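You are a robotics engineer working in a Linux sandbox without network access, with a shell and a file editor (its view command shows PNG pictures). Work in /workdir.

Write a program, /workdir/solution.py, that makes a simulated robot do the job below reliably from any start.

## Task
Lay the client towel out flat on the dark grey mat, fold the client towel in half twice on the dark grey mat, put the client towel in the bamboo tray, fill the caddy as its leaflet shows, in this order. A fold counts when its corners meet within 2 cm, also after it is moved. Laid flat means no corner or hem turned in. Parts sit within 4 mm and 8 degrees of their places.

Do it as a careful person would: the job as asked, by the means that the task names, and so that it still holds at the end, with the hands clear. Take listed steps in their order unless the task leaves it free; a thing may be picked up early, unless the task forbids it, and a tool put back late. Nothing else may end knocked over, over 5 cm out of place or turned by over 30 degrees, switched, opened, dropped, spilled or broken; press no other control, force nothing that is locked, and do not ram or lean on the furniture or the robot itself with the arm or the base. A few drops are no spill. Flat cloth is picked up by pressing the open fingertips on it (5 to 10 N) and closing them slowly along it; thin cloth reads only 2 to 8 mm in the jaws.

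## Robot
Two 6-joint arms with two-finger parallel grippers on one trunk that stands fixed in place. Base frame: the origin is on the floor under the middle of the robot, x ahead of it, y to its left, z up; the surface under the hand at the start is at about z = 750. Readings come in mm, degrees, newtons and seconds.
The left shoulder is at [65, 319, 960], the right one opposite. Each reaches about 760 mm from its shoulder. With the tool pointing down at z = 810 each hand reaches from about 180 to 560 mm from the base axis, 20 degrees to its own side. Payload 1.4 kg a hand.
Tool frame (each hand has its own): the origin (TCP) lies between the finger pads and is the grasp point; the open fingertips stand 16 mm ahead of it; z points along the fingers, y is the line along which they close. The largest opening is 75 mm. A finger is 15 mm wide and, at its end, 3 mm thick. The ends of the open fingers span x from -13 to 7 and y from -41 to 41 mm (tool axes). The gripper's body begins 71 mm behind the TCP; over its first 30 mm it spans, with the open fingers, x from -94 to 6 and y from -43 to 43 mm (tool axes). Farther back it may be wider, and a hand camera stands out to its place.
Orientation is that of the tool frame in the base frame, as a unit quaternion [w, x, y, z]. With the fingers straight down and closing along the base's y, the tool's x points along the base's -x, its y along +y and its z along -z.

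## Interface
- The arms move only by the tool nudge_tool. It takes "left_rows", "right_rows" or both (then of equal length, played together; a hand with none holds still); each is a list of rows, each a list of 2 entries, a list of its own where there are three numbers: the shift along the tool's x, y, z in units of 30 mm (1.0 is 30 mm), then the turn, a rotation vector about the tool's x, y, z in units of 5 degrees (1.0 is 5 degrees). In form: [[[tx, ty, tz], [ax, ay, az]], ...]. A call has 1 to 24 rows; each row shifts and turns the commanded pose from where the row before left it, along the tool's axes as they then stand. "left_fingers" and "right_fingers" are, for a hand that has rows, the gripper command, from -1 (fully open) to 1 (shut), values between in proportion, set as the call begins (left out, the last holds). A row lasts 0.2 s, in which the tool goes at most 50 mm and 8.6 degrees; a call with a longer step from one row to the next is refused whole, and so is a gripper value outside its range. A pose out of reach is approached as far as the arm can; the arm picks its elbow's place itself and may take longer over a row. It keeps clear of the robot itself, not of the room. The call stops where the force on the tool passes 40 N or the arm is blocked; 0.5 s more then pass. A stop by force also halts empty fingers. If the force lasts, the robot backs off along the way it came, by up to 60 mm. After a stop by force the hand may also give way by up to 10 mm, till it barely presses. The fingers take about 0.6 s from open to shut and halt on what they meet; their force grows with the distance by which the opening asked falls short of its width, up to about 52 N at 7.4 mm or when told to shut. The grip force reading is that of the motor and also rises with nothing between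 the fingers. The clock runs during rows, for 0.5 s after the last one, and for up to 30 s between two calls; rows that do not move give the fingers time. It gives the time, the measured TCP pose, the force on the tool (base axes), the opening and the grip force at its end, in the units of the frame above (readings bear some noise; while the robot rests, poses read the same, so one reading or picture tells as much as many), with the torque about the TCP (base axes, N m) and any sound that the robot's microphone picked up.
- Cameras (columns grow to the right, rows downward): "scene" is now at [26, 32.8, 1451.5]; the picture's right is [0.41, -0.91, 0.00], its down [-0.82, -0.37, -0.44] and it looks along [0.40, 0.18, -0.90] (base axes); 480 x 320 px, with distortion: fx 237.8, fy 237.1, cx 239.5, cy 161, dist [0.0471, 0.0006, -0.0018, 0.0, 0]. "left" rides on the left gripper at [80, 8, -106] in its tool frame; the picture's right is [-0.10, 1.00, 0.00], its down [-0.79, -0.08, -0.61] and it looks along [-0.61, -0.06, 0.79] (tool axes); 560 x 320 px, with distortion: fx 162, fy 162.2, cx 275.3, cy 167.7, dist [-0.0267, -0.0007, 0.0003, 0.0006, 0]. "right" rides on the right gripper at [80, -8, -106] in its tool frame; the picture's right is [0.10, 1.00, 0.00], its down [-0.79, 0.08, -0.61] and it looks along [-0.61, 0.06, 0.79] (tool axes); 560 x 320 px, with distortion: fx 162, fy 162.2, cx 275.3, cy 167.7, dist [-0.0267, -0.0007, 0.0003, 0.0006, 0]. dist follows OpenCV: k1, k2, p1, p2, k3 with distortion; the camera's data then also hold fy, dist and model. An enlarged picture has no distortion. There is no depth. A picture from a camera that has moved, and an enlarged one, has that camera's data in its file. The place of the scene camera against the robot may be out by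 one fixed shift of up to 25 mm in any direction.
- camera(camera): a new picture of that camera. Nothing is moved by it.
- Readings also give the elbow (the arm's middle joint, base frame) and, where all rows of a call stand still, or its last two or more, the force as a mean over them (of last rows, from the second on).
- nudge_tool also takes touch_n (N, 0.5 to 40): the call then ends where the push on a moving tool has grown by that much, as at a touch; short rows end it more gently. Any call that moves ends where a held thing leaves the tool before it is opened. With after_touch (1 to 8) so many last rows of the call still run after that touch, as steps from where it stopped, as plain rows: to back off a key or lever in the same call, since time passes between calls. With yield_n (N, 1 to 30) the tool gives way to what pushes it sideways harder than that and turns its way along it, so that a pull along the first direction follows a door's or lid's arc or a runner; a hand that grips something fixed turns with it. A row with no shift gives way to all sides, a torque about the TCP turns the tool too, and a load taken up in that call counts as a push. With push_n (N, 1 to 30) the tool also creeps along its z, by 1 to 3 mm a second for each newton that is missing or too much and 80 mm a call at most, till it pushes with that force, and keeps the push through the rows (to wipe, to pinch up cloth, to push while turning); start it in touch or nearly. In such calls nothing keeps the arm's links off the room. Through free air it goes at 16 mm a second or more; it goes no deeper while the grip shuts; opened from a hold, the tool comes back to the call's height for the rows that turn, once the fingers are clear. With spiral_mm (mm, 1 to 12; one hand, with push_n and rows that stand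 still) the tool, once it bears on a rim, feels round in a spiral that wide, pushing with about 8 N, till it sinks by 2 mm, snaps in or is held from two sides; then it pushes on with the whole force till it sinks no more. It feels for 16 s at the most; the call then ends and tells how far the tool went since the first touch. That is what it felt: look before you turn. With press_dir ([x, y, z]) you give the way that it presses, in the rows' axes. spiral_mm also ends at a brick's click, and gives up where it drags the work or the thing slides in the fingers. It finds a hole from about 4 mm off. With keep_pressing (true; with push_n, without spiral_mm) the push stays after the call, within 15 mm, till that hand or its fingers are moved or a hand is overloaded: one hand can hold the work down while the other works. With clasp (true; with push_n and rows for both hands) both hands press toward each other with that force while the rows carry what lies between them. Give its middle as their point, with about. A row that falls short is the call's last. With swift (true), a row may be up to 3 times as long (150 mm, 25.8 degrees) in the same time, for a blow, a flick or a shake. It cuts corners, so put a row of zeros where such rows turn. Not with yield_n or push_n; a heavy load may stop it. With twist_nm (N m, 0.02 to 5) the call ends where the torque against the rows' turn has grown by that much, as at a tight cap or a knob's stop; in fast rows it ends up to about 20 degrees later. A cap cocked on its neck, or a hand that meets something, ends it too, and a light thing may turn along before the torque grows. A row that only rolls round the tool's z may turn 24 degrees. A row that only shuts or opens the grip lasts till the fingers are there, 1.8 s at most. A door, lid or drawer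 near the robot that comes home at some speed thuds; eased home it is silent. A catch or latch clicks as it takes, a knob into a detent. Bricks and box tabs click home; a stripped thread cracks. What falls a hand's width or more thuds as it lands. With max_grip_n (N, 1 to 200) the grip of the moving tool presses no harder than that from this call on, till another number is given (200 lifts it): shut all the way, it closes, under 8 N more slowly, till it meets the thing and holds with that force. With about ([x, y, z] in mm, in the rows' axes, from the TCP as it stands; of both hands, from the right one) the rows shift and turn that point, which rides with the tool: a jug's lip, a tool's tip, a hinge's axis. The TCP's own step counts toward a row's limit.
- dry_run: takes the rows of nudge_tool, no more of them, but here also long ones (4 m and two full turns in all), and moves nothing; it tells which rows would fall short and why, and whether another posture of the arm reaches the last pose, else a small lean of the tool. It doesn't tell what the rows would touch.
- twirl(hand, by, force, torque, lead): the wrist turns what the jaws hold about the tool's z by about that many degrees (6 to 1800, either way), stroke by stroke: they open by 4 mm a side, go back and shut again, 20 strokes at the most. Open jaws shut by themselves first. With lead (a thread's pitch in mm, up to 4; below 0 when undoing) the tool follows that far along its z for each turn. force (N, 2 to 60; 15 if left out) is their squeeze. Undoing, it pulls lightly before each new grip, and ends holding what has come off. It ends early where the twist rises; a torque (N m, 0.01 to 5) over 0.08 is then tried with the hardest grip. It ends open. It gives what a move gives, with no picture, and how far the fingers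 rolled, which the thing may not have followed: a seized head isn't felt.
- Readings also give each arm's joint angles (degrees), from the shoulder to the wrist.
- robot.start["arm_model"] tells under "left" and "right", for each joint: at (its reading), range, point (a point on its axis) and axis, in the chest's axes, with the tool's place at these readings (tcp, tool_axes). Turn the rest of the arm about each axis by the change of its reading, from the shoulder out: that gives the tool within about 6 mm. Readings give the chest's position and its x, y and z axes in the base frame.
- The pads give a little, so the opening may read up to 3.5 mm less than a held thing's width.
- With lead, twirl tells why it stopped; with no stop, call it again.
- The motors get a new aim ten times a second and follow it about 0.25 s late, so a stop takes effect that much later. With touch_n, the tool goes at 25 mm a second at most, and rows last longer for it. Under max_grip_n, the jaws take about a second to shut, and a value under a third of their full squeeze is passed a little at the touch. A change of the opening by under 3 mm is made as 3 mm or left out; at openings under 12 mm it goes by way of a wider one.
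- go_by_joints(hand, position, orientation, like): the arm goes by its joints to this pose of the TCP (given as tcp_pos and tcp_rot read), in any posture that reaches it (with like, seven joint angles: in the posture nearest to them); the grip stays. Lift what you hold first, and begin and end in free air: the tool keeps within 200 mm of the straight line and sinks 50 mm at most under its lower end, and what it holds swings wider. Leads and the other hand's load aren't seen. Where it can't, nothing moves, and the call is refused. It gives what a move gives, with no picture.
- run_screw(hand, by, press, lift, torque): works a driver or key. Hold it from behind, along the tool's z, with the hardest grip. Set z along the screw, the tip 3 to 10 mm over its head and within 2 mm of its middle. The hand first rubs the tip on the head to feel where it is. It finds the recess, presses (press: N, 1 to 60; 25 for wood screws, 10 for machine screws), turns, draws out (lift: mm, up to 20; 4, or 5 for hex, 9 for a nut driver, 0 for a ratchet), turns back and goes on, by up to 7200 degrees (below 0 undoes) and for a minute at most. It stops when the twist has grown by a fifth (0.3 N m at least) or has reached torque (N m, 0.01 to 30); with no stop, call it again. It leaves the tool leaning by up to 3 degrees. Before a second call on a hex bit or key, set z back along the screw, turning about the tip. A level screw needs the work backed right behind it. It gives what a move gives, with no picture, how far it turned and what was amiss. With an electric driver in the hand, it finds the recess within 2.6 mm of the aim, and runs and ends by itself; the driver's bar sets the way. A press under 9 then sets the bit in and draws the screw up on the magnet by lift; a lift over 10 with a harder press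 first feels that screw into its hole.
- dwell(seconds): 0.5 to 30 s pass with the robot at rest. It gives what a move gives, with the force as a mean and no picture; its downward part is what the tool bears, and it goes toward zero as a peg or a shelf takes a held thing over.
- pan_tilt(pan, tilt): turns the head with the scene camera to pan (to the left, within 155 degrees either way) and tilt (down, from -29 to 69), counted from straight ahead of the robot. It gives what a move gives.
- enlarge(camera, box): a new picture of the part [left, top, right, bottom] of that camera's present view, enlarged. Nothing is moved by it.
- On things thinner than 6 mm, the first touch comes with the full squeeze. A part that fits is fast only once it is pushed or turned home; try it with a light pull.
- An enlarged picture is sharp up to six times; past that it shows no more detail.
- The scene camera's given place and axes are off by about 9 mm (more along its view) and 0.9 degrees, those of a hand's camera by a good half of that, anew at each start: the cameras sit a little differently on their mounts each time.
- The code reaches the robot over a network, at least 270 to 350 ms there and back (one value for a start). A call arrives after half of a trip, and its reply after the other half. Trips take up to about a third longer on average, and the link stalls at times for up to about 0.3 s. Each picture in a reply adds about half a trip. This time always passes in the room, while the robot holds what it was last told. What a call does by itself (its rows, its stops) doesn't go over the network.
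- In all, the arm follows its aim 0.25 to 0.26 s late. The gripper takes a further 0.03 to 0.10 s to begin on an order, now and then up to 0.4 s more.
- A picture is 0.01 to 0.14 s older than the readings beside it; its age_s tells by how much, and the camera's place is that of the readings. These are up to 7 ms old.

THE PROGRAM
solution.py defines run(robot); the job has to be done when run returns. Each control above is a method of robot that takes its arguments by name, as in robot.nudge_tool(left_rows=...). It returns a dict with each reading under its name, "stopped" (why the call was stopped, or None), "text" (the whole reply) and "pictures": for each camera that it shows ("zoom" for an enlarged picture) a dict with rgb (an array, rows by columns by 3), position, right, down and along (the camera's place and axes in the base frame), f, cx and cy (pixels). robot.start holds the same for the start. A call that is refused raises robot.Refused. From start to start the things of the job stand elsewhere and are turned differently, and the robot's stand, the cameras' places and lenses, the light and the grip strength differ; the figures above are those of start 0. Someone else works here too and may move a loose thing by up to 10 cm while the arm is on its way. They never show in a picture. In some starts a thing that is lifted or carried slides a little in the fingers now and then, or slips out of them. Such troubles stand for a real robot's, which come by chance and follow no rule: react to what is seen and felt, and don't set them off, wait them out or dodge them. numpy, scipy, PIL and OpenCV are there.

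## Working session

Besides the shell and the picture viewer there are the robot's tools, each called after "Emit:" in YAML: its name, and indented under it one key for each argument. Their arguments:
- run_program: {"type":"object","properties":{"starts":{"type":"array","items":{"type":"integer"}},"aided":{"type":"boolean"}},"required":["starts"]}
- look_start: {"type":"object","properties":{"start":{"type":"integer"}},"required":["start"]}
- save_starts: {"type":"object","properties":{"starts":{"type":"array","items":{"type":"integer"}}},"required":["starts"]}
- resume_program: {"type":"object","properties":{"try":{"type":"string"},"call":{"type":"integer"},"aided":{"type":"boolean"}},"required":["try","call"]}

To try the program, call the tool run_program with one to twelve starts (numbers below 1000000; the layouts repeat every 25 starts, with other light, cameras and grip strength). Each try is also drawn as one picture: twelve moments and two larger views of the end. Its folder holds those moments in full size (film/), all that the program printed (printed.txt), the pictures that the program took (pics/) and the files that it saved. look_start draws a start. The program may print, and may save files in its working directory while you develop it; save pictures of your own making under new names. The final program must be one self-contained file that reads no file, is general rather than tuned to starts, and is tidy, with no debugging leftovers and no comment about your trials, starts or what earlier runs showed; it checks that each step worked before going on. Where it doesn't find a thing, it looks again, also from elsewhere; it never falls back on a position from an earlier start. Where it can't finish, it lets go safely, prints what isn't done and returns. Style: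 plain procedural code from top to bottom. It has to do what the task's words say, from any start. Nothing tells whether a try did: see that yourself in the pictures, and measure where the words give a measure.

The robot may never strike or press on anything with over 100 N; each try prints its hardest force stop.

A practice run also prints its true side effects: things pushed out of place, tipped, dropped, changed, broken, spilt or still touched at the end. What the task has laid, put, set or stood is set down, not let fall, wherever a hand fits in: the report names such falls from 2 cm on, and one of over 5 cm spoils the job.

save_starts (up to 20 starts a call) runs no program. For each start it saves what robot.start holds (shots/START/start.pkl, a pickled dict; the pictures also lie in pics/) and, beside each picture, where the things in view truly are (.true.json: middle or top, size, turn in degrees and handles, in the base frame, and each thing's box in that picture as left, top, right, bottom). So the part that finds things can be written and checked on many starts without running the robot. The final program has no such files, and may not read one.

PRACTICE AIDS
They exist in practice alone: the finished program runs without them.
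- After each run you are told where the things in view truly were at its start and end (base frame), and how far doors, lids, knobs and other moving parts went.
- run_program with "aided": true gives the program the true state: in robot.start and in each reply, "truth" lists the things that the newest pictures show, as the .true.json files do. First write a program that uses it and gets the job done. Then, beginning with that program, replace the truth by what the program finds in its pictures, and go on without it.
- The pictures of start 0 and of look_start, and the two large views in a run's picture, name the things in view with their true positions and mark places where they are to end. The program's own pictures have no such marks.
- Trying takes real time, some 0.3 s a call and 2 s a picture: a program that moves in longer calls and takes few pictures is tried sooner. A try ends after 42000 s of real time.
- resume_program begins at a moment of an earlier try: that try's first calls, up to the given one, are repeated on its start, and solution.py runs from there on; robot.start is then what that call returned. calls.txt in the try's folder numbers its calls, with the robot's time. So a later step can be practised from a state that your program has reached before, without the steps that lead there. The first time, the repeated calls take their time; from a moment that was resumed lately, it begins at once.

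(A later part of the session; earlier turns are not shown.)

```bash
cd /workdir && wc -l src/*.py dev/* && cat src/p1_core.py src/p2_vision.py
```

```text
   198 src/p1_core.py
   330 src/p2_vision.py
   252 src/p3_motion.py
    40 src/p4_grip.py
   117 src/p5_towel.py
   215 src/p6_sight.py
   280 src/p7_parts.py
    22 src/p9_main.py
     3 dev/build.sh
    41 dev/c1.py
     7 dev/c1b.py
    13 dev/c2.py
    79 dev/cad0.py
    28 dev/cal1.py
    34 dev/cal2.py
    22 dev/cal3.py
    22 dev/cal4.py
     8 dev/cal5.py
    30 dev/cal6.py
    25 dev/cal7.py
    26 dev/d1.py
    29 dev/e1.py
    16 dev/e2.py
    20 dev/e3.py
    26 dev/e4.py
    28 dev/e5.py
    16 dev/ed.py
    13 dev/grid.py
    58 dev/hooks.py
     9 dev/lay.py
     3 dev/lg.sh
   106 dev/lib0.py
     4 dev/m.sh
    12 dev/mont.py
     7 dev/montage.py
    60 dev/off.py
    21 dev/plan_all.py
     5 dev/r.py
    15 dev/r1.py
     6 dev/sv.py
    24 dev/t1.py
     7 dev/t10.py
     4 dev/t11.py
    22 dev/t2.py
    15 dev/t3.py
    25 dev/t4.py
     8 dev/t5.py
     6 dev/t6.py
    12 dev/t7.py
    15 dev/t8.py
    20 dev/t9.py
    65 dev/x1.py
    60 dev/x2.py
    37 dev/x3.py
    70 dev/x4.py
  2636 total
"""Spread and fold the client towel, lay it in the tray, then fill the manicure caddy.

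Lengths are in mm, angles in degrees, poses are 4 x 4 matrices. The "world" frame is the base frame as fixed by
the mat in the scene camera. The arms' readings differ from it; that difference is learnt from the hand cameras.
"""
from itertools import combinations

import cv2
import numpy as np
from scipy.ndimage import gaussian_filter1d, maximum_filter1d, minimum_filter1d
from scipy.optimize import least_squares
from scipy.spatial.transform import Rotation

TABLE_Z = 750.0
BOARD_Z = 758.0
TRAY_Z = 763.5  # where its rounded rim shows as an edge
CADDY_Z = 782.0
HOLE_Z = 764.0
TRAVEL_Z = 900.0
CARRY_Z = 935.0
MAT_SIZE = (390, 470)
TRAY_SIZE = (270, 220)
BOARD_SIZE = (320, 200)
CADDY_SIZE = (184, 98)
HOLE_RADIUS = 15.4
HOLES = np.array([[-69, 24], [-23, 24], [23, 24], [69, 24], [-50, -24], [0, -24], [50, -24]], float)

SIDE = {"left": 1, "right": -1}
JOINT_RANGE = np.array([[-148, 173], [-88, 118], [2, 175], [-88, 88], [2, 178], [-118, 118]], float)
UPPER_ARM, FOREARM, WRIST_LINK = 264.0, 252.3, 74.1
FINGER = ((16, -8, 3), (-15, -30, 9), (-42, -52, 18), (-71, -94, 30))  # along the tool: z, rear edge x, thickness
UP = np.array([0.0, 0.0, 1.0])

S = {}  # all that is known about the robot and the room


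class Failed(Exception):
    """A step could not be done."""


# ---------------------------------------------------------------- geometry

def unit(v):
    v = np.asarray(v, float)
    return v / (np.linalg.norm(v, axis=-1, keepdims=True) + 1e-12)


def length(v):
    return np.linalg.norm(v, axis=-1)


def heading(v):
    return np.degrees(np.arctan2(v[1], v[0]))


def direction(angle):
    return np.array([np.cos(np.radians(angle)), np.sin(np.radians(angle))])


def wrap(angle):
    return (angle + 180) % 360 - 180


def at_height(xy, z):
    xy = np.asarray(xy, float)[..., :2]
    return np.concatenate([xy, np.full(xy.shape[:-1] + (1,), float(z))], -1)


def turn(vector):
    return cv2.Rodrigues(np.radians(np.asarray(vector, float)))[0]


def turn_vector(R):
    return Rotation.from_matrix(R).as_rotvec(degrees=True)


def pose(position, R=None):
    T = np.eye(4)
    T[:3, 3] = position
    if R is not None:
        T[:3, :3] = R
    return T


def flat_pose(place, z):
    return pose([place[0], place[1], z], turn([0, 0, place[2]]))


def tool_pose(position, yaw, pitch=0.0, roll=0.0):
    """Fingers down and the camera facing along yaw; pitch swings the fingertips forward."""
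    return pose(position, turn([0, 0, yaw]) @ np.diag([-1.0, 1, -1]) @ turn([0, -pitch, 0]) @ turn([roll, 0, 0]))


def apply(T, points):
    return np.asarray(points, float) @ T[:3, :3].T + T[:3, 3]


def shifted(T, by):
    return pose(T[:3, 3] + by, T[:3, :3])


def offset(T, change):
    """T shifted by change[:3] and turned about its own origin by change[3:], both in the base's axes."""
    return pose(T[:3, 3] + change[:3], turn(change[3:6]) @ T[:3, :3])


def difference(A, B):
    """The change that takes A to B."""
    return np.r_[B[:3, 3] - A[:3, 3], turn_vector(B[:3, :3] @ A[:3, :3].T)]


# ---------------------------------------------------------------- the arms and the errors of their readings

def solve_arm(hand, T):
    """Joint angles for a tool pose, the room left to their limits (negative: out of reach) and the links' frames."""
    side, R = SIDE[hand], T[:3, :3]
    foot = np.array([60.0, 300 * side, 960])
    wrist = T[:3, 3] - R @ [44.3, 0, 166.3]
    out = unit((wrist - foot) * [1, 1, 0])
    across = np.array([-out[1], out[0], 0])
    link = unit(R[:, 2] - across * (R[:, 2] @ across))
    link_angle = np.arctan2(link @ out, link[2]) % (2 * np.pi)
    level = out * link[2] - UP * (link @ out)
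    shoulder, knuckle = foot + 20 * out, wrist - WRIST_LINK * link
    span = length(knuckle - shoulder)
    bend = np.arccos(np.clip((span ** 2 - UPPER_ARM ** 2 - FOREARM ** 2) / (2 * UPPER_ARM * FOREARM), -1, 1))
    lean = (np.arctan2((knuckle - shoulder) @ out, (knuckle - shoulder)[2])
            - np.arctan2(FOREARM * np.sin(bend), UPPER_ARM + FOREARM * np.cos(bend)))
    swing = np.arccos(np.clip(-side * R[:, 2] @ across, -1, 1))
    spin = side * np.arctan2(level @ R[:, 1], level @ R[:, 0])
    joints = np.degrees([-side * np.arctan2(out[1], out[0]), lean, bend, link_angle - lean - bend, swing, spin])
    joints += [0, 0, 13.76, -13.76, 0, 0]
    room = min((joints - JOINT_RANGE[:, 0]).min(), (JOINT_RANGE[:, 1] - joints).min(), UPPER_ARM + FOREARM - span)
    elbow = shoulder + UPPER_ARM * (out * np.sin(lean) + UP * np.cos(lean))
    frames = [(foot, np.array([[1.0, 0, 0], [0, 0, -1], [0, 1, 0]]))]
    for origin, angle in ((shoulder, 0), (elbow, lean), (knuckle, lean + bend)):
        frames.append((origin, np.c_[out, across, UP] @ turn([0, np.degrees(angle), 0])))
    frames += [(wrist, np.c_[link, level, across]), (wrist, R[:, [1, 2, 0]])]
    return joints, room, frames


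def error_terms(hand, T):
    """How a typical flaw of each link would displace the tool at the read pose T (each joint turns about y)."""
    joints, _, frames = solve_arm(hand, T)
    blocks = []
    for (origin, R), shift, tilt, zero in zip(frames, (20, 3, 3, 3, 2, 2), (1, .5, .5, .5, .5, .8), (2, 1.5, 1.5, 3, 2, 2)):
        axes = R * [tilt, zero, tilt]
        lever = np.radians(np.cross(axes.T, T[:3, 3] - origin).T)
        blocks.append(np.block([[R * shift, lever], [np.zeros((3, 3)), axes]]))
    return joints, np.hstack(blocks)


def error_covariance(a, b):
    nearness = np.exp(-0.5 * np.sum(((a[0] - b[0]) / [30, 30, 40, 40, 40, 90]) ** 2))
    play = np.array([.6, .6, .4, .12, .12, .15]) * (a is b)
    return a[1] @ b[1].T + np.diag(nearness * np.array([2, 2, 2, .25, .25, .25]) ** 2 + play ** 2)


def learn_error(hand, T, weights, values):
    """Add a sighting: at the read pose T, weights @ error = values, with noise of unit size."""
    seen = S["sightings"][hand]
    seen.append((error_terms(hand, T), weights, values))
    K = np.block([[wa @ error_covariance(a, b) @ wb.T for b, wb, _ in seen] for a, wa, _ in seen])
    S["error_fit"][hand] = np.linalg.inv(K + np.eye(len(K))), np.concatenate([v for _, _, v in seen])


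def expected_error(hand, T):
    """Mean and covariance of the change from the read pose T to the pose in the world."""
    here, seen = error_terms(hand, T), S["sightings"][hand]
    if not seen:
        return np.zeros(6), error_covariance(here, here)
    inverse, values = S["error_fit"][hand]
    k = np.hstack([error_covariance(here, there) @ weights.T for there, weights, _ in seen])
    gain = k @ inverse
    return gain @ values, error_covariance(here, here) - gain @ k.T


def to_world(hand, T):
    return offset(T, expected_error(hand, T)[0])


def to_reading(hand, T):
    guess = offset(T, -expected_error(hand, T)[0])
    return offset(T, -expected_error(hand, guess)[0])


def read_pose(hand):
    w, x, y, z = S["reply"][hand + "_tcp_rot"]
    return pose(S["reply"][hand + "_tcp_pos"], Rotation.from_quat([x, y, z, w]).as_matrix())


def hand_pose(hand):
    return to_world(hand, read_pose(hand))


def opening(hand):
    return S["reply"][hand + "_width"]


# ---------------------------------------------------------------- pictures

def given_pose(picture):
    U, _, V = np.linalg.svd(np.c_[picture["right"], picture["down"], picture["along"]])
    return pose(picture["position"], U @ V)


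def prepare(camera, picture):
    """Add the camera's pose in the world and the colours relative to the table top to a picture."""
    view = dict(picture, camera=camera)
    if camera == "scene":
        view["pose"] = S["scene_fix"] @ given_pose(picture)
    else:
        view["reading"] = given_pose(picture) @ np.linalg.inv(S["given_mount"][camera])
        view["pose"] = to_world(camera, view["reading"]) @ S["mount"][camera]
    view["image"] = cv2.GaussianBlur(picture["rgb"].astype(np.float32), (0, 0), 0.8)
    if camera not in S["white"]:
        x, y = np.meshgrid(np.arange(250, 750, 8), np.arange(-350, 350, 8))
        colours = sample(view["image"], project(view, at_height(np.c_[x.ravel(), y.ravel()], TABLE_Z)))
        colours = colours[colours.min(1) > 0.7 * colours.max(1)]
        level = colours.sum(1) / np.percentile(colours.sum(1), 93)
        S["white"][camera] = np.median(colours[level > 0.75], 0)
        if S["white"][camera].max() > 240:  # overexposed: go by the mat
            S["white"][camera] = np.median(colours[(level > 0.35) & (level < 0.75)], 0) / [.505, .53, .568]
    view["image"] /= S["white"][camera]
    view["bare"] = view["image"].copy()
    if camera != "scene":
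        view["image"][gripper_mask(view)] = np.nan
    return view


def gripper_mask(view):
    """The pixels of a hand's picture that its own gripper covers."""
    half = opening(view["camera"]) / 2
    parts = [[[x, y, z] for x, z in ((10, -69), (10, -110), (-94, -69), (-94, -170)) for y in (-46, 46)]]
    for sign in (1, -1):
        parts += [[[x, sign * (half + y), z] for z, back, thick in FINGER[k:k + 2] for x in (7.5, back) for y in (-1.5, thick + 1.5)]
                  for k in range(len(FINGER) - 1)]
    mask = np.zeros(view["rgb"].shape[:2], np.uint8)
    for part in parts:
        cv2.fillConvexPoly(mask, cv2.convexHull(project(view, part, S["mount"][view["camera"]]).astype(np.int32)), 1)
    return cv2.dilate(mask, np.ones((3, 3), np.uint8)) > 0


def project(view, points, camera_pose=None):
    T = view["pose"] if camera_pose is None else camera_pose
    local = (np.asarray(points, float) - T[:3, 3]) @ T[:3, :3]
    flat = local[..., :2] / np.maximum(local[..., 2:], 1.0)
    if view.get("dist") is not None:
        k1, k2, p1, p2 = view["dist"][:4]
        x, y = np.clip(flat[..., 0], -3, 3), np.clip(flat[..., 1], -3, 3)
        r2 = np.minimum(x * x + y * y, 7.0)
        skew = np.stack([2 * p1 * x * y + p2 * (r2 + 2 * x * x), p1 * (r2 + 2 * y * y) + 2 * p2 * x * y], -1)
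        flat = flat * (1 + k1 * r2 + k2 * r2 * r2)[..., None] + skew
    return flat * [view["f"], view.get("fy", view["f"])] + [view["cx"], view["cy"]]


def rays(view, pixels):
    """Directions through pixels, in the camera's own axes."""
    K = np.array([[view["f"], 0, view["cx"]], [0, view.get("fy", view["f"]), view["cy"]], [0, 0, 1]])
    dist = np.zeros(5) if view.get("dist") is None else np.asarray(view["dist"], float)
    flat = cv2.undistortPoints(np.asarray(pixels, float).reshape(-1, 1, 2), K, dist)
    return at_height(flat.reshape(np.shape(pixels)), 1)


def on_plane(view, pixels, z):
    eye, ways = view["pose"][:3, 3], rays(view, pixels) @ view["pose"][:3, :3].T
    return eye + ways * (z - eye[2]) / ways[..., 2:]


def sample(image, pixels):
    """The image's values at the pixels; NaN outside of it."""
    grid = np.clip(pixels, -9999, 9999).astype(np.float32).reshape(len(pixels), -1, 2)
    values = cv2.remap(np.asarray(image, np.float32), grid, None, cv2.INTER_LINEAR, borderValue=(np.nan,) * 4)
    return values.reshape(np.shape(pixels)[:-1] + np.shape(image)[2:])


def hue_saturation_value(colours):
    flat = np.nan_to_num(np.asarray(colours, np.float32)).reshape(-1, 1, 3)
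    return np.moveaxis(cv2.cvtColor(flat, cv2.COLOR_RGB2HSV).reshape(np.shape(colours)), -1, 0)


def has_colour(colours, name):
    hue, spread, saturations, values = COLOURS[name]
    h, s, v = hue_saturation_value(colours)
    return (abs(wrap(h - hue)) <= spread) & (s >= saturations[0]) & (s <= saturations[1]) & (v > values[0]) & (v < values[1])


def shows(view, colours, name):
    """Like has_colour, but allows for the caddy's top being burnt out in a bright picture."""
    burnt = (name == "caddy") & (np.nan_to_num(colours[..., 0]) * S["white"][view["camera"]][0] > 247)
    return has_colour(colours, name) | burnt


COLOURS = {  # hue, its spread, range of saturation, range of brightness
    "mat": (0, 180, (0, .3), (.22, .72)),
    "table": (0, 180, (0, .13), (.68, 9)),
    "caddy": (335, 28, (.1, .42), (.85, 9)),
    "tray": (33, 16, (.3, .9), (.25, 9)),
    "towel": (168, 22, (.22, 1), (.1, 9)),
    "board": (48, 30, (.05, .25), (.65, 9)),
    "white": (0, 180, (0, .15), (.55, 9)),
    "red": (355, 14, (.5, 1), (.15, 9)),
    "black": (0, 180, (0, .45), (0, .33)),
    "blue": (215, 16, (.35, 1), (.15, 9)),
    "amber": (38, 13, (.48, 1), (.2, 9)),
    "copper": (18, 14, (.25, .7), (.2, 9)),
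    "purple": (283, 24, (.22, .75), (.15, 9)),
}


def biggest_patch(mask):
    count, labels, stats, _ = cv2.connectedComponentsWithStats(mask.astype(np.uint8))
    return labels == 1 + np.argmax(stats[1:, cv2.CC_STAT_AREA]) if count > 1 else labels > 0


def rectangle_rim(size, spacing, inset):
    """Points along the sides of a rectangle, with their outward normals."""
    points, normals = [], []
    for axis in (0, 1):
        for sign in (1, -1):
            for t in np.arange(inset - size[1 - axis] / 2, size[1 - axis] / 2 - inset + 1e-6, spacing):
                normals.append(sign * np.eye(3)[axis])
                points.append(normals[-1] * size[axis] / 2 + t * np.eye(3)[1 - axis])
    return np.array(points), np.array(normals)


def rim_of(name):
    """The edges of a flat thing in its own frame, with outward normals, and the height at which they lie."""
    if name == "mat":
        return rectangle_rim(MAT_SIZE, 7, 10) + (TABLE_Z,)
    if name == "tray":
        return rectangle_rim(TRAY_SIZE, 7, 15) + (TRAY_Z,)
    if name == "board":
        return rectangle_rim(BOARD_SIZE, 7, 5) + (BOARD_Z,)
    points, normals = rectangle_rim(CADDY_SIZE, 6, 5)
    ring = at_height(direction(np.arange(0, 360, 15)).T, 0)
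    holes = at_height(HOLES, 0)[:, None] + HOLE_RADIUS * ring
    return np.vstack([points, *holes]), np.vstack([normals] + [-ring] * len(HOLES)), CADDY_Z


RIMS = {name: rim_of(name) for name in ("mat", "tray", "caddy", "board")}


def search_flat(view, name, yaws, cell, band):
    """Search the table for a flat thing by its outline. Gives (x, y, yaw) and the share of the outline that fits."""
    points, normals, z = RIMS[name]
    xs, ys = np.arange(150, 680, cell), np.arange(-400, 900, cell)
    ground = at_height(np.stack(np.meshgrid(xs, ys, indexing="ij"), -1), z)
    mask = shows(view, sample(view["image"], project(view, ground)), name).astype(np.float32)
    mask = cv2.GaussianBlur(mask, (0, 0), 0.5 * band / cell)
    half = int((length(points).max() + band) / cell) + 2
    best = (None, -1.0)
    for yaw in yaws:
        kernel = np.zeros((2 * half + 1, 2 * half + 1), np.float32)
        for sign in (1, -1):
            cells = np.round((points - sign * band * normals) @ turn([0, 0, yaw]).T / cell).astype(int) + half
            np.add.at(kernel, (cells[:, 0], cells[:, 1]), sign / len(points))
        score = cv2.filter2D(mask, -1, kernel, borderType=cv2.BORDER_REPLICATE)
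        i, j = np.unravel_index(np.argmax(score), score.shape)
        if score[i, j] > best[1]:
            best = np.array([xs[i], ys[j], yaw], float), score[i, j]
    return best


def frame_of(name, place):
    """A flat thing's place is (x, y, yaw), a part's place is its pose."""
    return flat_pose(place, RIMS[name][2]) if name in RIMS else place


def find_edges(view, camera_pose, name, place, reach):
    """Look across a thing's expected edges for the real ones: points in its own frame, their pixels and normals."""
    T = frame_of(name, place)
    eye = apply(np.linalg.inv(T), camera_pose[:3, 3])
    points, normals = RIMS[name][:2] if name in RIMS else silhouette(name, eye)
    tangents = np.cross(UP if name in RIMS else unit(eye - points), normals)
    pixels, ahead, outside = (project(view, apply(T, p), camera_pose) for p in (points, points + tangents, points + normals))
    across = unit((ahead - pixels)[:, ::-1] * [1, -1])
    across *= np.sign(np.sum(across * (outside - pixels), 1))[:, None]
    steps = np.arange(-reach - 3, reach + 3.1, 0.5)
    colours = sample(view["image"], pixels[:, None] + across[:, None] * steps[:, None])
    inner, outer = colours[:, :-12], colours[:, 12:]
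    fits = np.isfinite((inner + outer)[..., 0])
    if name in RIMS:
        fits &= shows(view, inner, name)
    elif name not in ("base coat", "top coat"):
        fits &= ~has_colour(outer, PARTS[name][2])
    if name == "mat":
        fits &= has_colour(outer, "table")
        if view["camera"] != "scene":  # the side next to the board is too easily mixed up with the board's edge
            fits &= (normals @ T[:3, :3].T @ unit(at_height(S["caddy"] - place, 0)) < 0.7)[:, None]
    if name in ("tray", "board"):  # their near sides show their walls
        fits &= (np.sum(normals * (eye - points), 1) < 0)[:, None] & ~has_colour(outer, name)
    slope = np.nan_to_num(length(colours[:, 7:-5] - colours[:, 5:-7]))
    rows, peak = np.arange(len(points)), np.clip(np.argmax(slope * fits, 1), 2, slope.shape[1] - 3)
    before, top, after = slope[rows, peak - 2], slope[rows, peak], slope[rows, peak + 2]
    found = fits[rows, peak] & (top > (0.015 if name in ("base coat", "board") else 0.05)) & (top >= before) & (top >= after)
    along = steps[6:-6][peak] + 0.5 * (before - after) / np.minimum(before - 2 * top + after, -1e-6)
    return points[found], (pixels + across * along[:, None])[found], across[found]


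def fit_edges(views, setting, covariance, reaches, start=None):
    """Find the change that lays things' edges on those in pictures taken from one place.

    setting(change) gives the camera's pose and the things' places. Returns the change, the linear equations
    that the pictures set for it (weights, values) and the number of edge points that fit, for each thing."""
    spread = np.linalg.cholesky(covariance)
    state = np.zeros(len(spread)) if start is None else np.linalg.solve(spread, start)

    def misfits(state, edges):
        camera_pose, places = setting(spread @ state)
        return [np.sum((project(view, apply(frame_of(name, places[name]), points), camera_pose) - pixels) * across, 1)
                for view, name, (points, pixels, across) in edges]

    for reach in reaches:
        camera_pose, places = setting(spread @ state)
        edges = [(view, name, find_edges(view, camera_pose, name, places[name], reach)) for view in views for name in places]
        for tolerance in np.array([.6, .4, .25, .15]) * reach:
            errors = np.concatenate(misfits(state, edges))
            slopes = np.array([np.concatenate(misfits(state + step, edges)) - errors
                               for step in np.eye(len(state)) * 1e-3]).T * 1e3
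            trust = 1 / (1 + (errors / tolerance) ** 2) / max(1.5, 0.5 * reach)
            weights, values = slopes * trust[:, None], (slopes @ state - errors) * trust
            state = np.linalg.solve(weights.T @ weights + np.eye(len(state)), weights.T @ values)
    counts = dict.fromkeys(places, 0)
    for (_, name, _), errors in zip(edges, misfits(state, edges)):
        counts[name] += int(np.sum(abs(errors) < 0.8))
    Q, R = np.linalg.qr(weights)
    return spread @ state, (R @ np.linalg.inv(spread), Q.T @ values), counts


def match_regions(view, mean, covariance):
    """Roughly find the arm's error: the table's regions must fall on pixels of their own colour."""
    hand, spread = view["camera"], np.linalg.cholesky(covariance)
    masks = {name: shows(view, view["image"], name) for name in S["regions"]}
    known = np.any(list(masks.values()), 0)
    gaps = {name: cv2.distanceTransform((known & ~mask).astype(np.uint8), cv2.DIST_L2, 5) for name, mask in masks.items()}

    def misfit(state):
        camera_pose = offset(view["reading"], mean + spread @ state) @ S["mount"][hand]
        return np.concatenate([state] + [np.nan_to_num(sample(gaps[name], project(view, points, camera_pose)))
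                                         for name, points in S["regions"].items()])

    state = np.zeros(6)
    for tolerance in np.geomspace(25, 2, 30):
        errors = misfit(state)
        slopes = np.array([np.clip(misfit(state + step) - misfit(state - step), -4, 4) for step in np.eye(6) * 0.05]).T * 10
        trust = 1 / (1 + (errors / tolerance) ** 2)
        state -= np.linalg.lstsq(slopes * trust[:, None], errors * trust, rcond=None)[0]
    return spread @ state


def locate_hand(views, names=("mat", "tray", "caddy")):
    """Fix the pose of a hand's pictures by the flat things in them, and learn the arm's error from that."""
    hand, reading = views[0]["camera"], views[0]["reading"]
    mean, covariance = expected_error(hand, reading)
    rough = match_regions(views[0], mean, covariance) if np.trace(covariance[:3, :3]) > 50 else np.zeros(6)

    def setting(change):
        return offset(reading, mean + change) @ S["mount"][hand], {name: S[name] for name in names}

    change, (weights, values), counts = fit_edges(views, setting, 4 * covariance, (7, 5, 4, 3), rough)
    note("locate", hand, mean, rough, change, counts, int(change @ np.linalg.solve(covariance, change)))  # dev
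    if sum(counts.values()) < 30 or change @ np.linalg.solve(covariance, change) > 60:
        note("   rejected")  # dev
        return False
    learn_error(hand, reading, weights, values + weights @ mean)
    for view in views:
        view["pose"] = setting(change)[0]
    return True


def fit_scene_camera(views):
    """Correct the scene camera's pose by the known shapes of the mat, the caddy and the tray."""
    def setting(change):
        return offset(views[0]["pose"], change), {"mat": S["mat"], "caddy": S["caddy"] + change[6:9], "tray": S["tray"] + change[9:]}

    doubts = np.diag([20, 20, 20, 1, 1, 1.5, 10, 10, 3, 10, 10, 3])
    change, _, counts = fit_edges(views, setting, doubts ** 2, (12, 9, 6, 4, 3, 3))
    note("scene", change, counts)  # dev
    if counts["mat"] < 50 or counts["caddy"] < 100 or counts["tray"] < 25:
        return False
    camera_pose, places = setting(change)
    S.update(places, scene_fix=camera_pose @ np.linalg.inv(given_pose(views[0])))
    for view in views:
        view["pose"] = camera_pose
    return True


def map_regions(view):
    """Keep points of the mat, the bare table, the tray and the caddy, as the scene camera sees them."""
    S["regions"] = {}
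    for name, around, size, z, spacing in (("mat", "mat", MAT_SIZE, TABLE_Z, 16), ("tray", "tray", TRAY_SIZE, TRAY_Z, 12),
                                           ("table", "mat", np.add(MAT_SIZE, 56), TABLE_Z, 8),
                                           ("caddy", "caddy", CADDY_SIZE, CADDY_Z, 6)):
        x, y = np.meshgrid(*(np.linspace(3 - side / 2, side / 2 - 3, int(side / spacing)) for side in size))
        points = apply(flat_pose(S[around], z), at_height(np.c_[x.ravel(), y.ravel()], 0))
        S["regions"][name] = points[shows(view, sample(view["image"], project(view, points)), name)]


def fit_camera_mount(view, width):
    """Find where a hand's camera really sits from the two fingertips in its picture."""
    hand = view["camera"]
    mount = S["given_mount"][hand]
    tips = np.array([[5.0, sign * (width / 2 + 1.6), 15.0] for sign in (-1, 1)])
    expected = project(view, tips, mount)
    sideways = unit(expected[1] - expected[0])
    grey = cv2.GaussianBlur(view["bare"].max(2), (0, 0), 1.0)
    found = []
    for tip, pixel in zip(tips, expected):
        seeds = project(view, [tip + [-3, y + 5 * np.sign(tip[1]), -35] for y in range(-15, 16, 3)], mount)
        seeds = np.clip(seeds, 8, np.array(grey.shape[::-1]) - 9).astype(int)
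        shade, u, v = min((grey[v - 8:v + 9, u - 8:u + 9].mean(), u, v) for u, v in seeds)
        dark = (grey < 0.5 * shade + 0.24).astype(np.uint8)
        _, labels = cv2.connectedComponents(cv2.morphologyEx(dark, cv2.MORPH_OPEN, np.ones((3, 3), np.uint8)))
        finger = np.argwhere((labels == labels[v, u]) & (labels > 0))[:, ::-1]
        finger = finger[length(finger - pixel) < 0.2 * view["f"]]
        if len(finger) < 50:
            return None
        depth = finger @ [-sideways[1], sideways[0]]
        found.append(finger[depth < depth.min() + 0.014 * view["f"]].mean(0))

    def misfit(change):
        return np.r_[(project(view, tips, offset(mount, change)) - found).ravel(), change / [8, 8, 8, .4, .4, .4]]

    fit = least_squares(misfit, np.zeros(6))
    note("mount", hand, width, fit.x, round(fit.cost, 1))  # dev
    return offset(mount, fit.x) if fit.cost < 12 else None
```

```bash
cd /workdir && cat src/p3_motion.py src/p4_grip.py
```

```text
# ---------------------------------------------------------------- moving the arms

def act(control, **arguments):
    reply = getattr(S["robot"], control)(**arguments)
    if "left_tcp_pos" in reply:
        S["reply"] = reply
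    record(control, arguments, reply)  # dev
    return reply


def outward(hand, position):
    """The heading from an arm's foot to a position."""
    return heading(np.asarray(position)[:2] - [60, 300 * SIDE[hand]])


def leaning_pose(point, yaw, lean=(0, 0), ahead=0.0):
    """The tool turned to yaw, its fingertips swung towards the vector lean; point lies ahead of the TCP."""
    R = turn([lean[1], -lean[0], 0]) @ tool_pose(UP, yaw)[:3, :3]
    return pose(point - ahead * R[:, 2], R)


def yaw_and_lean(hand, T):
    """The reverse of leaning_pose, with the yaw counted as the wrist has to turn."""
    lean = unit(T[:2, 2]) * np.degrees(np.arccos(np.clip(-T[2, 2], -1, 1)))
    out = outward(hand, T[:3, 3])
    return np.r_[out + wrap(heading(-turn([-lean[1], lean[0], 0]) @ T[:3, 0]) - out), lean]


def blend(hand, A, B, share):
    angles = (1 - share) * yaw_and_lean(hand, A) + share * yaw_and_lean(hand, B)
    return leaning_pose((1 - share) * A[:3, 3] + share * B[:3, 3], angles[0], angles[1:])


def in_reach(hand, T, margin=3.0):
    return solve_arm(hand, to_reading(hand, T))[1] > margin


def lean_until(hand, T, good):
    """T, leaning outward about the fingertips as far as it takes to become good."""
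    yaw, *lean = yaw_and_lean(hand, T)
    tip = apply(T, [0, 0, 16])
    out = outward(hand, tip)
    for extra in range(85):
        T = leaning_pose(tip, np.clip(yaw, out - 125 + extra, out + 125 - extra), lean + extra * direction(out), 16)
        if good(T):
            return T
    raise Failed("the %s arm cannot reach that far" % hand)


def eased(hand, T):
    error = expected_error(hand, T)[0]
    return lean_until(hand, T, lambda P: solve_arm(hand, offset(P, -error))[1] > 3)


def plan_rows(paths, step, soft):
    """The commanded poses, row by row, that take the hands through their poses in the world together."""
    aims = {hand: [S["aim"][hand]] for hand in paths}
    for goals in zip(*paths.values()):
        legs = {hand: (aims[hand][-1], offset(to_reading(hand, T), S["trim"][hand])) for hand, T in zip(paths, goals)}
        count = int(max(max(length(B[:3, 3] - A[:3, 3]) / step, length(yaw_and_lean(hand, B) - yaw_and_lean(hand, A)) / 5.5)
                        for hand, (A, B) in legs.items())) + 1
        for hand, (A, B) in legs.items():
            aims[hand] += [lean_until(hand, blend(hand, A, B, (k + 1) / count), lambda T: solve_arm(hand, T)[1] > -0.5)
                           for k in range(count)]
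    last = max(length(poses[-1][:3, 3] - poses[-2][:3, 3]) for poses in aims.values())
    while soft and last > 0.8:
        last /= 2
        for hand, poses in aims.items():
            poses.insert(-1, blend(hand, poses[-2], poses[-1], 0.5))
    return aims


def move(paths, step=30, hold=0, width=None, soft=False, **options):
    """Take one or both hands through poses in the world, if soft with a slow end. Returns whether they met a touch."""
    paths = {hand: path if isinstance(path, list) else [path] for hand, path in paths.items()}
    aims = {hand: poses + poses[-1:] * hold for hand, poses in plan_rows(paths, step, soft).items()}
    S["goal"].update({hand: path[-1] for hand, path in paths.items()})
    for first in range(0, min(map(len, aims.values())) - 1, 24):
        arguments = dict(options)
        for hand in aims:
            part = aims[hand][first:first + 25]
            steps = [np.linalg.inv(A) @ B for A, B in zip(part, part[1:])]
            arguments[hand + "_rows"] = [[(D[:3, 3] / 30).tolist(), (turn_vector(D[:3, :3]) / 5).tolist()] for D in steps]
            if width is not None:
                arguments[hand + "_fingers"] = float(1 - width / 37.5)
        reply = act("nudge_tool", **arguments)
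        for hand in aims:
            part = aims[hand][first:first + 25]
            S["aim"][hand] = part[-1]
            if reply["stopped"] or "push_n" in options or "out of reach" in reply["text"]:
                follow_stop(hand, part)
        if reply["stopped"]:
            if "as much as was asked" not in reply["stopped"]:
                raise Failed("a move was stopped: " + reply["stopped"])
            return True
    return False


def follow_stop(hand, aims):
    """Work out where the commanded pose has ended up when a call did not simply play its rows."""
    here = read_pose(hand)
    near = min((blend(hand, A, B, share) for A, B in zip(aims, aims[1:]) for share in (0, .25, .5, .75, 1)),
               key=lambda T: length(difference(T, here)))
    S["aim"][hand] = shifted(near, UP * (here[2, 3] - near[2, 3]))
    S["goal"][hand] = to_world(hand, offset(S["aim"][hand], -S["trim"][hand]))
    S["adrift"][hand] = True


def shift(hands, by, **options):
    return move({hand: shifted(S["goal"][hand], by) for hand in hands}, **options)


def settle(hands, tolerance=1.5, tries=3):
    """Trim the commands until the soft joints have really brought the hands to their goals."""
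    for _ in range(tries):
        misses = {hand: difference(hand_pose(hand), S["goal"][hand]) for hand in hands}
        off = [hand for hand in hands if length(misses[hand][:3]) > tolerance or length(misses[hand][3:]) > 1.5 * tolerance]
        if not off:
            return
        for hand in off:
            S["trim"][hand] = np.clip(S["trim"][hand] + 0.9 * misses[hand], -TRIM_LIMIT, TRIM_LIMIT)
        shift(off, 0, hold=1)


def come_down(hand, T, point, tolerance):
    """Bring a point of the tool exactly to its place. The same run-in is repeated, so that friction acts the same each time."""
    for gain in (1, 0.8, 0.6, 0.6, 0):
        if S["goal"][hand][2, 3] < T[2, 3] + 8:
            move({hand: shifted(T, 12 * UP)}, step=7)
        move({hand: [shifted(T, z * UP) for z in (8, 4, 0)]}, step=14, soft=True)
        miss = apply(T, point) - apply(hand_pose(hand), point)
        note("   come", -miss)  # dev
        if length(miss * [1, 1, 0.5]) < tolerance:
            return
        S["trim"][hand] = np.clip(S["trim"][hand] + gain * difference(hand_pose(hand), T), -TRIM_LIMIT, TRIM_LIMIT)


def travel(hand, T, width=None, z=TRAVEL_Z):
    """Bring a hand to a pose over everything that stands on the table: up, across and down."""
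    start = S["goal"][hand]
    S["trim"][hand] = np.zeros(6)
    if start[2, 3] < z - 1:
        move({hand: raised(hand, start, z)})
    if S["adrift"][hand]:
        x, y, z, w = Rotation.from_matrix(S["aim"][hand][:3, :3]).as_quat()
        act("go_by_joints", hand=hand, position=S["aim"][hand][:3, 3].tolist(), orientation=[w, x, y, z],
            like=S["reply"][hand + "_joint angles"])
        S["adrift"][hand] = False
    start, above = S["goal"][hand], raised(hand, T, z)
    foot, path = np.array([60, 300 * SIDE[hand]]), []
    for share in np.linspace(0, 1, 2 + int(abs(outward(hand, above[:3, 3]) - outward(hand, start[:3, 3])) / 25))[1:]:
        angle, radius = ((1 - share) * a + share * b for a, b in ([outward(hand, P[:3, 3]) for P in (start, above)],
                                                                  [length(P[:2, 3] - foot) for P in (start, above)]))
        path.append(blend(hand, start, above, share))
        path[-1][:2, 3] = foot + radius * direction(angle)
    move({hand: [eased(hand, P) for P in path + [T]]}, step=42, width=width, soft=True)


def raised(hand, T, z):
    return eased(hand, shifted(T, UP * max(0, z - T[2, 3])))


def drawn_back(T, z):
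    """T drawn back along the fingers to a height, so that the hand's camera has T's place in view."""
    rise = max(0, z - T[2, 3])
    back = -T[:2, 2] * rise / max(-T[2, 2], 0.3)
    return shifted(T, at_height(unit(back) * min(length(back), 70), rise))


def park(hands=("right", "left")):
    """Take the hands out of the scene camera's view of the table."""
    for hand in hands:
        if length(difference(S["goal"][hand], PARKED[hand])) > 5:
            travel(hand, PARKED[hand])


TRIM_LIMIT = np.array([15, 15, 15, 3, 3, 3])
PARKED = {"left": tool_pose([60, 620, 980], 90), "right": tool_pose([290, -330, 980], 0)}


# ---------------------------------------------------------------- looking

def look(camera):
    view = prepare(camera, act("camera", camera=camera)["pictures"][camera])
    keep(view)  # dev
    return view


def zoom(view, points, least=0):
    """An enlarged picture of the part of a view that holds the points."""
    size = np.array(view["rgb"].shape[1::-1])
    pixels = np.clip(project(view, np.reshape(points, (-1, 3))), 0, size)
    half = size / 2 * np.clip(max((np.ptp(pixels, axis=0) / size).max(), least / size[0]), 1 / 6, 1)
    middle = np.clip((pixels.min(0) + pixels.max(0)) / 2, half, size - half)
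    reply = act("enlarge", camera=view["camera"], box=[int(v) for v in np.r_[middle - half, middle + half]])
    close = prepare(view["camera"], reply["pictures"]["zoom"])
    keep(close)  # dev
    return close


def box_around(name, margin):
    points, _, z = RIMS[name]
    return apply(flat_pose(S[name], z), at_height(SQUARE * (points[:, :2].max(0) + margin), 0))


SQUARE = np.array([[-1.0, -1], [1, -1], [1, 1], [-1, 1]])


def survey_table():
    """Find the mat, the tray and the caddy with the scene camera, and correct that camera by them."""
    park()
    for pan, tilt in ((32, 56), (24, 52), (40, 58), (30, 62)):
        act("pan_tilt", pan=pan, tilt=tilt)
        view, scores = look("scene"), []
        for name, yaws, cell, band in (("mat", range(-10, 11), 3, 8), ("tray", range(-90, 90, 3), 3, 6),
                                       ("caddy", range(-180, 180, 4), 2.5, 5)):
            S[name], score = search_flat(view, name, yaws, cell, band)
            scores.append(score)
        note("survey", S["mat"], S["tray"], S["caddy"], np.array(scores) * 100)  # dev
        if min(scores) > 0.2 and fit_scene_camera([zoom(view, box_around(name, 25)) for name in ("mat", "tray", "caddy")]):
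            map_regions(prepare("scene", view))
            return
    raise Failed("the mat, the tray and the caddy were not all found")


def find_again(view, name):
    """Follow the tray or the caddy to where it now stands, with the scene camera."""
    place, score = search_flat(view, name, S[name][2] + np.arange(-60, 61, 4), 2.5, 5)
    note("again", name, S[name], place, score)  # dev
    if score < 0.15:
        raise Failed("the %s is not in sight" % name)
    S[name] = place
    close = zoom(view, box_around(name, 25))
    S[name] = place + fit_edges([close], lambda change: (close["pose"], {name: place + change}),
                                np.diag([5.0, 5, 3]) ** 2, (9, 6, 4, 3))[0]


def calibrate_hand(hand, stations):
    """Take pictures from several poses over the mat to learn the camera's seat and the arm's errors."""
    views, mounts = [], []
    for x, y, z, yaw, pitch in stations:
        travel(hand, tool_pose([x, y, z], yaw, pitch), width=75)
        views.append(look(hand))
        mounts.append(fit_camera_mount(zoom(views[-1], hand_pose(hand)[:3, 3], least=170), opening(hand)))
    changes = [difference(S["given_mount"][hand], mount) for mount in mounts if mount is not None]
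    if changes:
        S["mount"][hand] = offset(S["given_mount"][hand], np.median(changes, 0))
        for view in views:
            locate_hand([prepare(hand, view)])
    if len(S["sightings"][hand]) < 2:
        raise Failed("the %s hand could not be located" % hand)

# ---------------------------------------------------------------- room for the gripper

def gripper_points(width):
    """Points all over the fingers, the gripper's body, its camera and the wrist, in the tool's frame."""
    levels, backs, thicknesses = np.array(FINGER, float)[::-1].T
    points = [[x, sign * (width / 2 + y), z] for z in range(16, -72, -8) for sign in (1, -1)
              for x in np.linspace(7, np.interp(z, levels, backs), 3 + (16 - z) // 12) for y in (0, np.interp(z, levels, thicknesses))]
    points += [[x, y, z] for x in range(-94, 7, 20) for y in range(-45, 46, 18) for z in (-71, -100, -130)]
    points += [[x, y, z] for x, z in ((50, -120), (77, -108), (90, -101), (103, -116)) for y in (-19, 0, 19)]
    points += [[*(80 * direction(angle) - [44, 0]), z] for angle in range(0, 360, 20) for z in (-155, -225)]
    return np.array(points)


def obstacles(but=()):
    """All that a hand must not touch, apart from the table: boxes (pose, half sizes), cylinders (pose, radius and half height)."""
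    solids = [("stand", pose([0, 0, 800]), [168, 420, 93]),
              ("board", flat_pose(S["board"], BOARD_Z - 8), [BOARD_SIZE[0] / 2, BOARD_SIZE[1] / 2, 8]),
              ("caddy", flat_pose(S["caddy"], CADDY_Z - 16), [CADDY_SIZE[0] / 2, CADDY_SIZE[1] / 2, 16])]
    for side in np.array([[1, 0], [-1, 0], [0, 1], [0, -1]]):
        middle = at_height(side * TRAY_SIZE / 2 - 3 * side, 0)
        solids.append(("tray", flat_pose(S["tray"], TABLE_Z + 10) @ pose(middle), [*np.where(side, 3, np.divide(TRAY_SIZE, 2)), 10]))
    for name, T in S["parts"].items():
        heights, radii = PROFILES[PARTS[name][0]]
        for low, high, radius in ((0, heights[4], radii[:4].max()), (heights[4], heights[-1], radii[4:].max())):
            solids.append((name, T @ pose(UP * (low + high) / 2), [radius, (high - low) / 2]))
    if S["heap"] is not None:
        middle, size, angle = cv2.minAreaRect(S["heap"].astype(np.float32))
        solids.append(("towel", flat_pose([*middle, angle], TABLE_Z), [size[0] / 2 - 10, size[1] / 2 - 10, 60]))
    return [(T, half) for name, T, half in solids if name not in but]


def clearance(points, solids):
    """The least distance of the points from the solids, negative inside."""
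    least = np.inf
    for T, half in solids:
        local = (points - T[:3, 3]) @ T[:3, :3]
        gap = abs(local if len(half) == 3 else np.stack([length(local[..., :2]), local[..., 2]], -1)) - half
        least = np.minimum(least, (length(np.maximum(gap, 0)) + np.minimum(gap.max(-1), 0)).min(-1))
    return least
```

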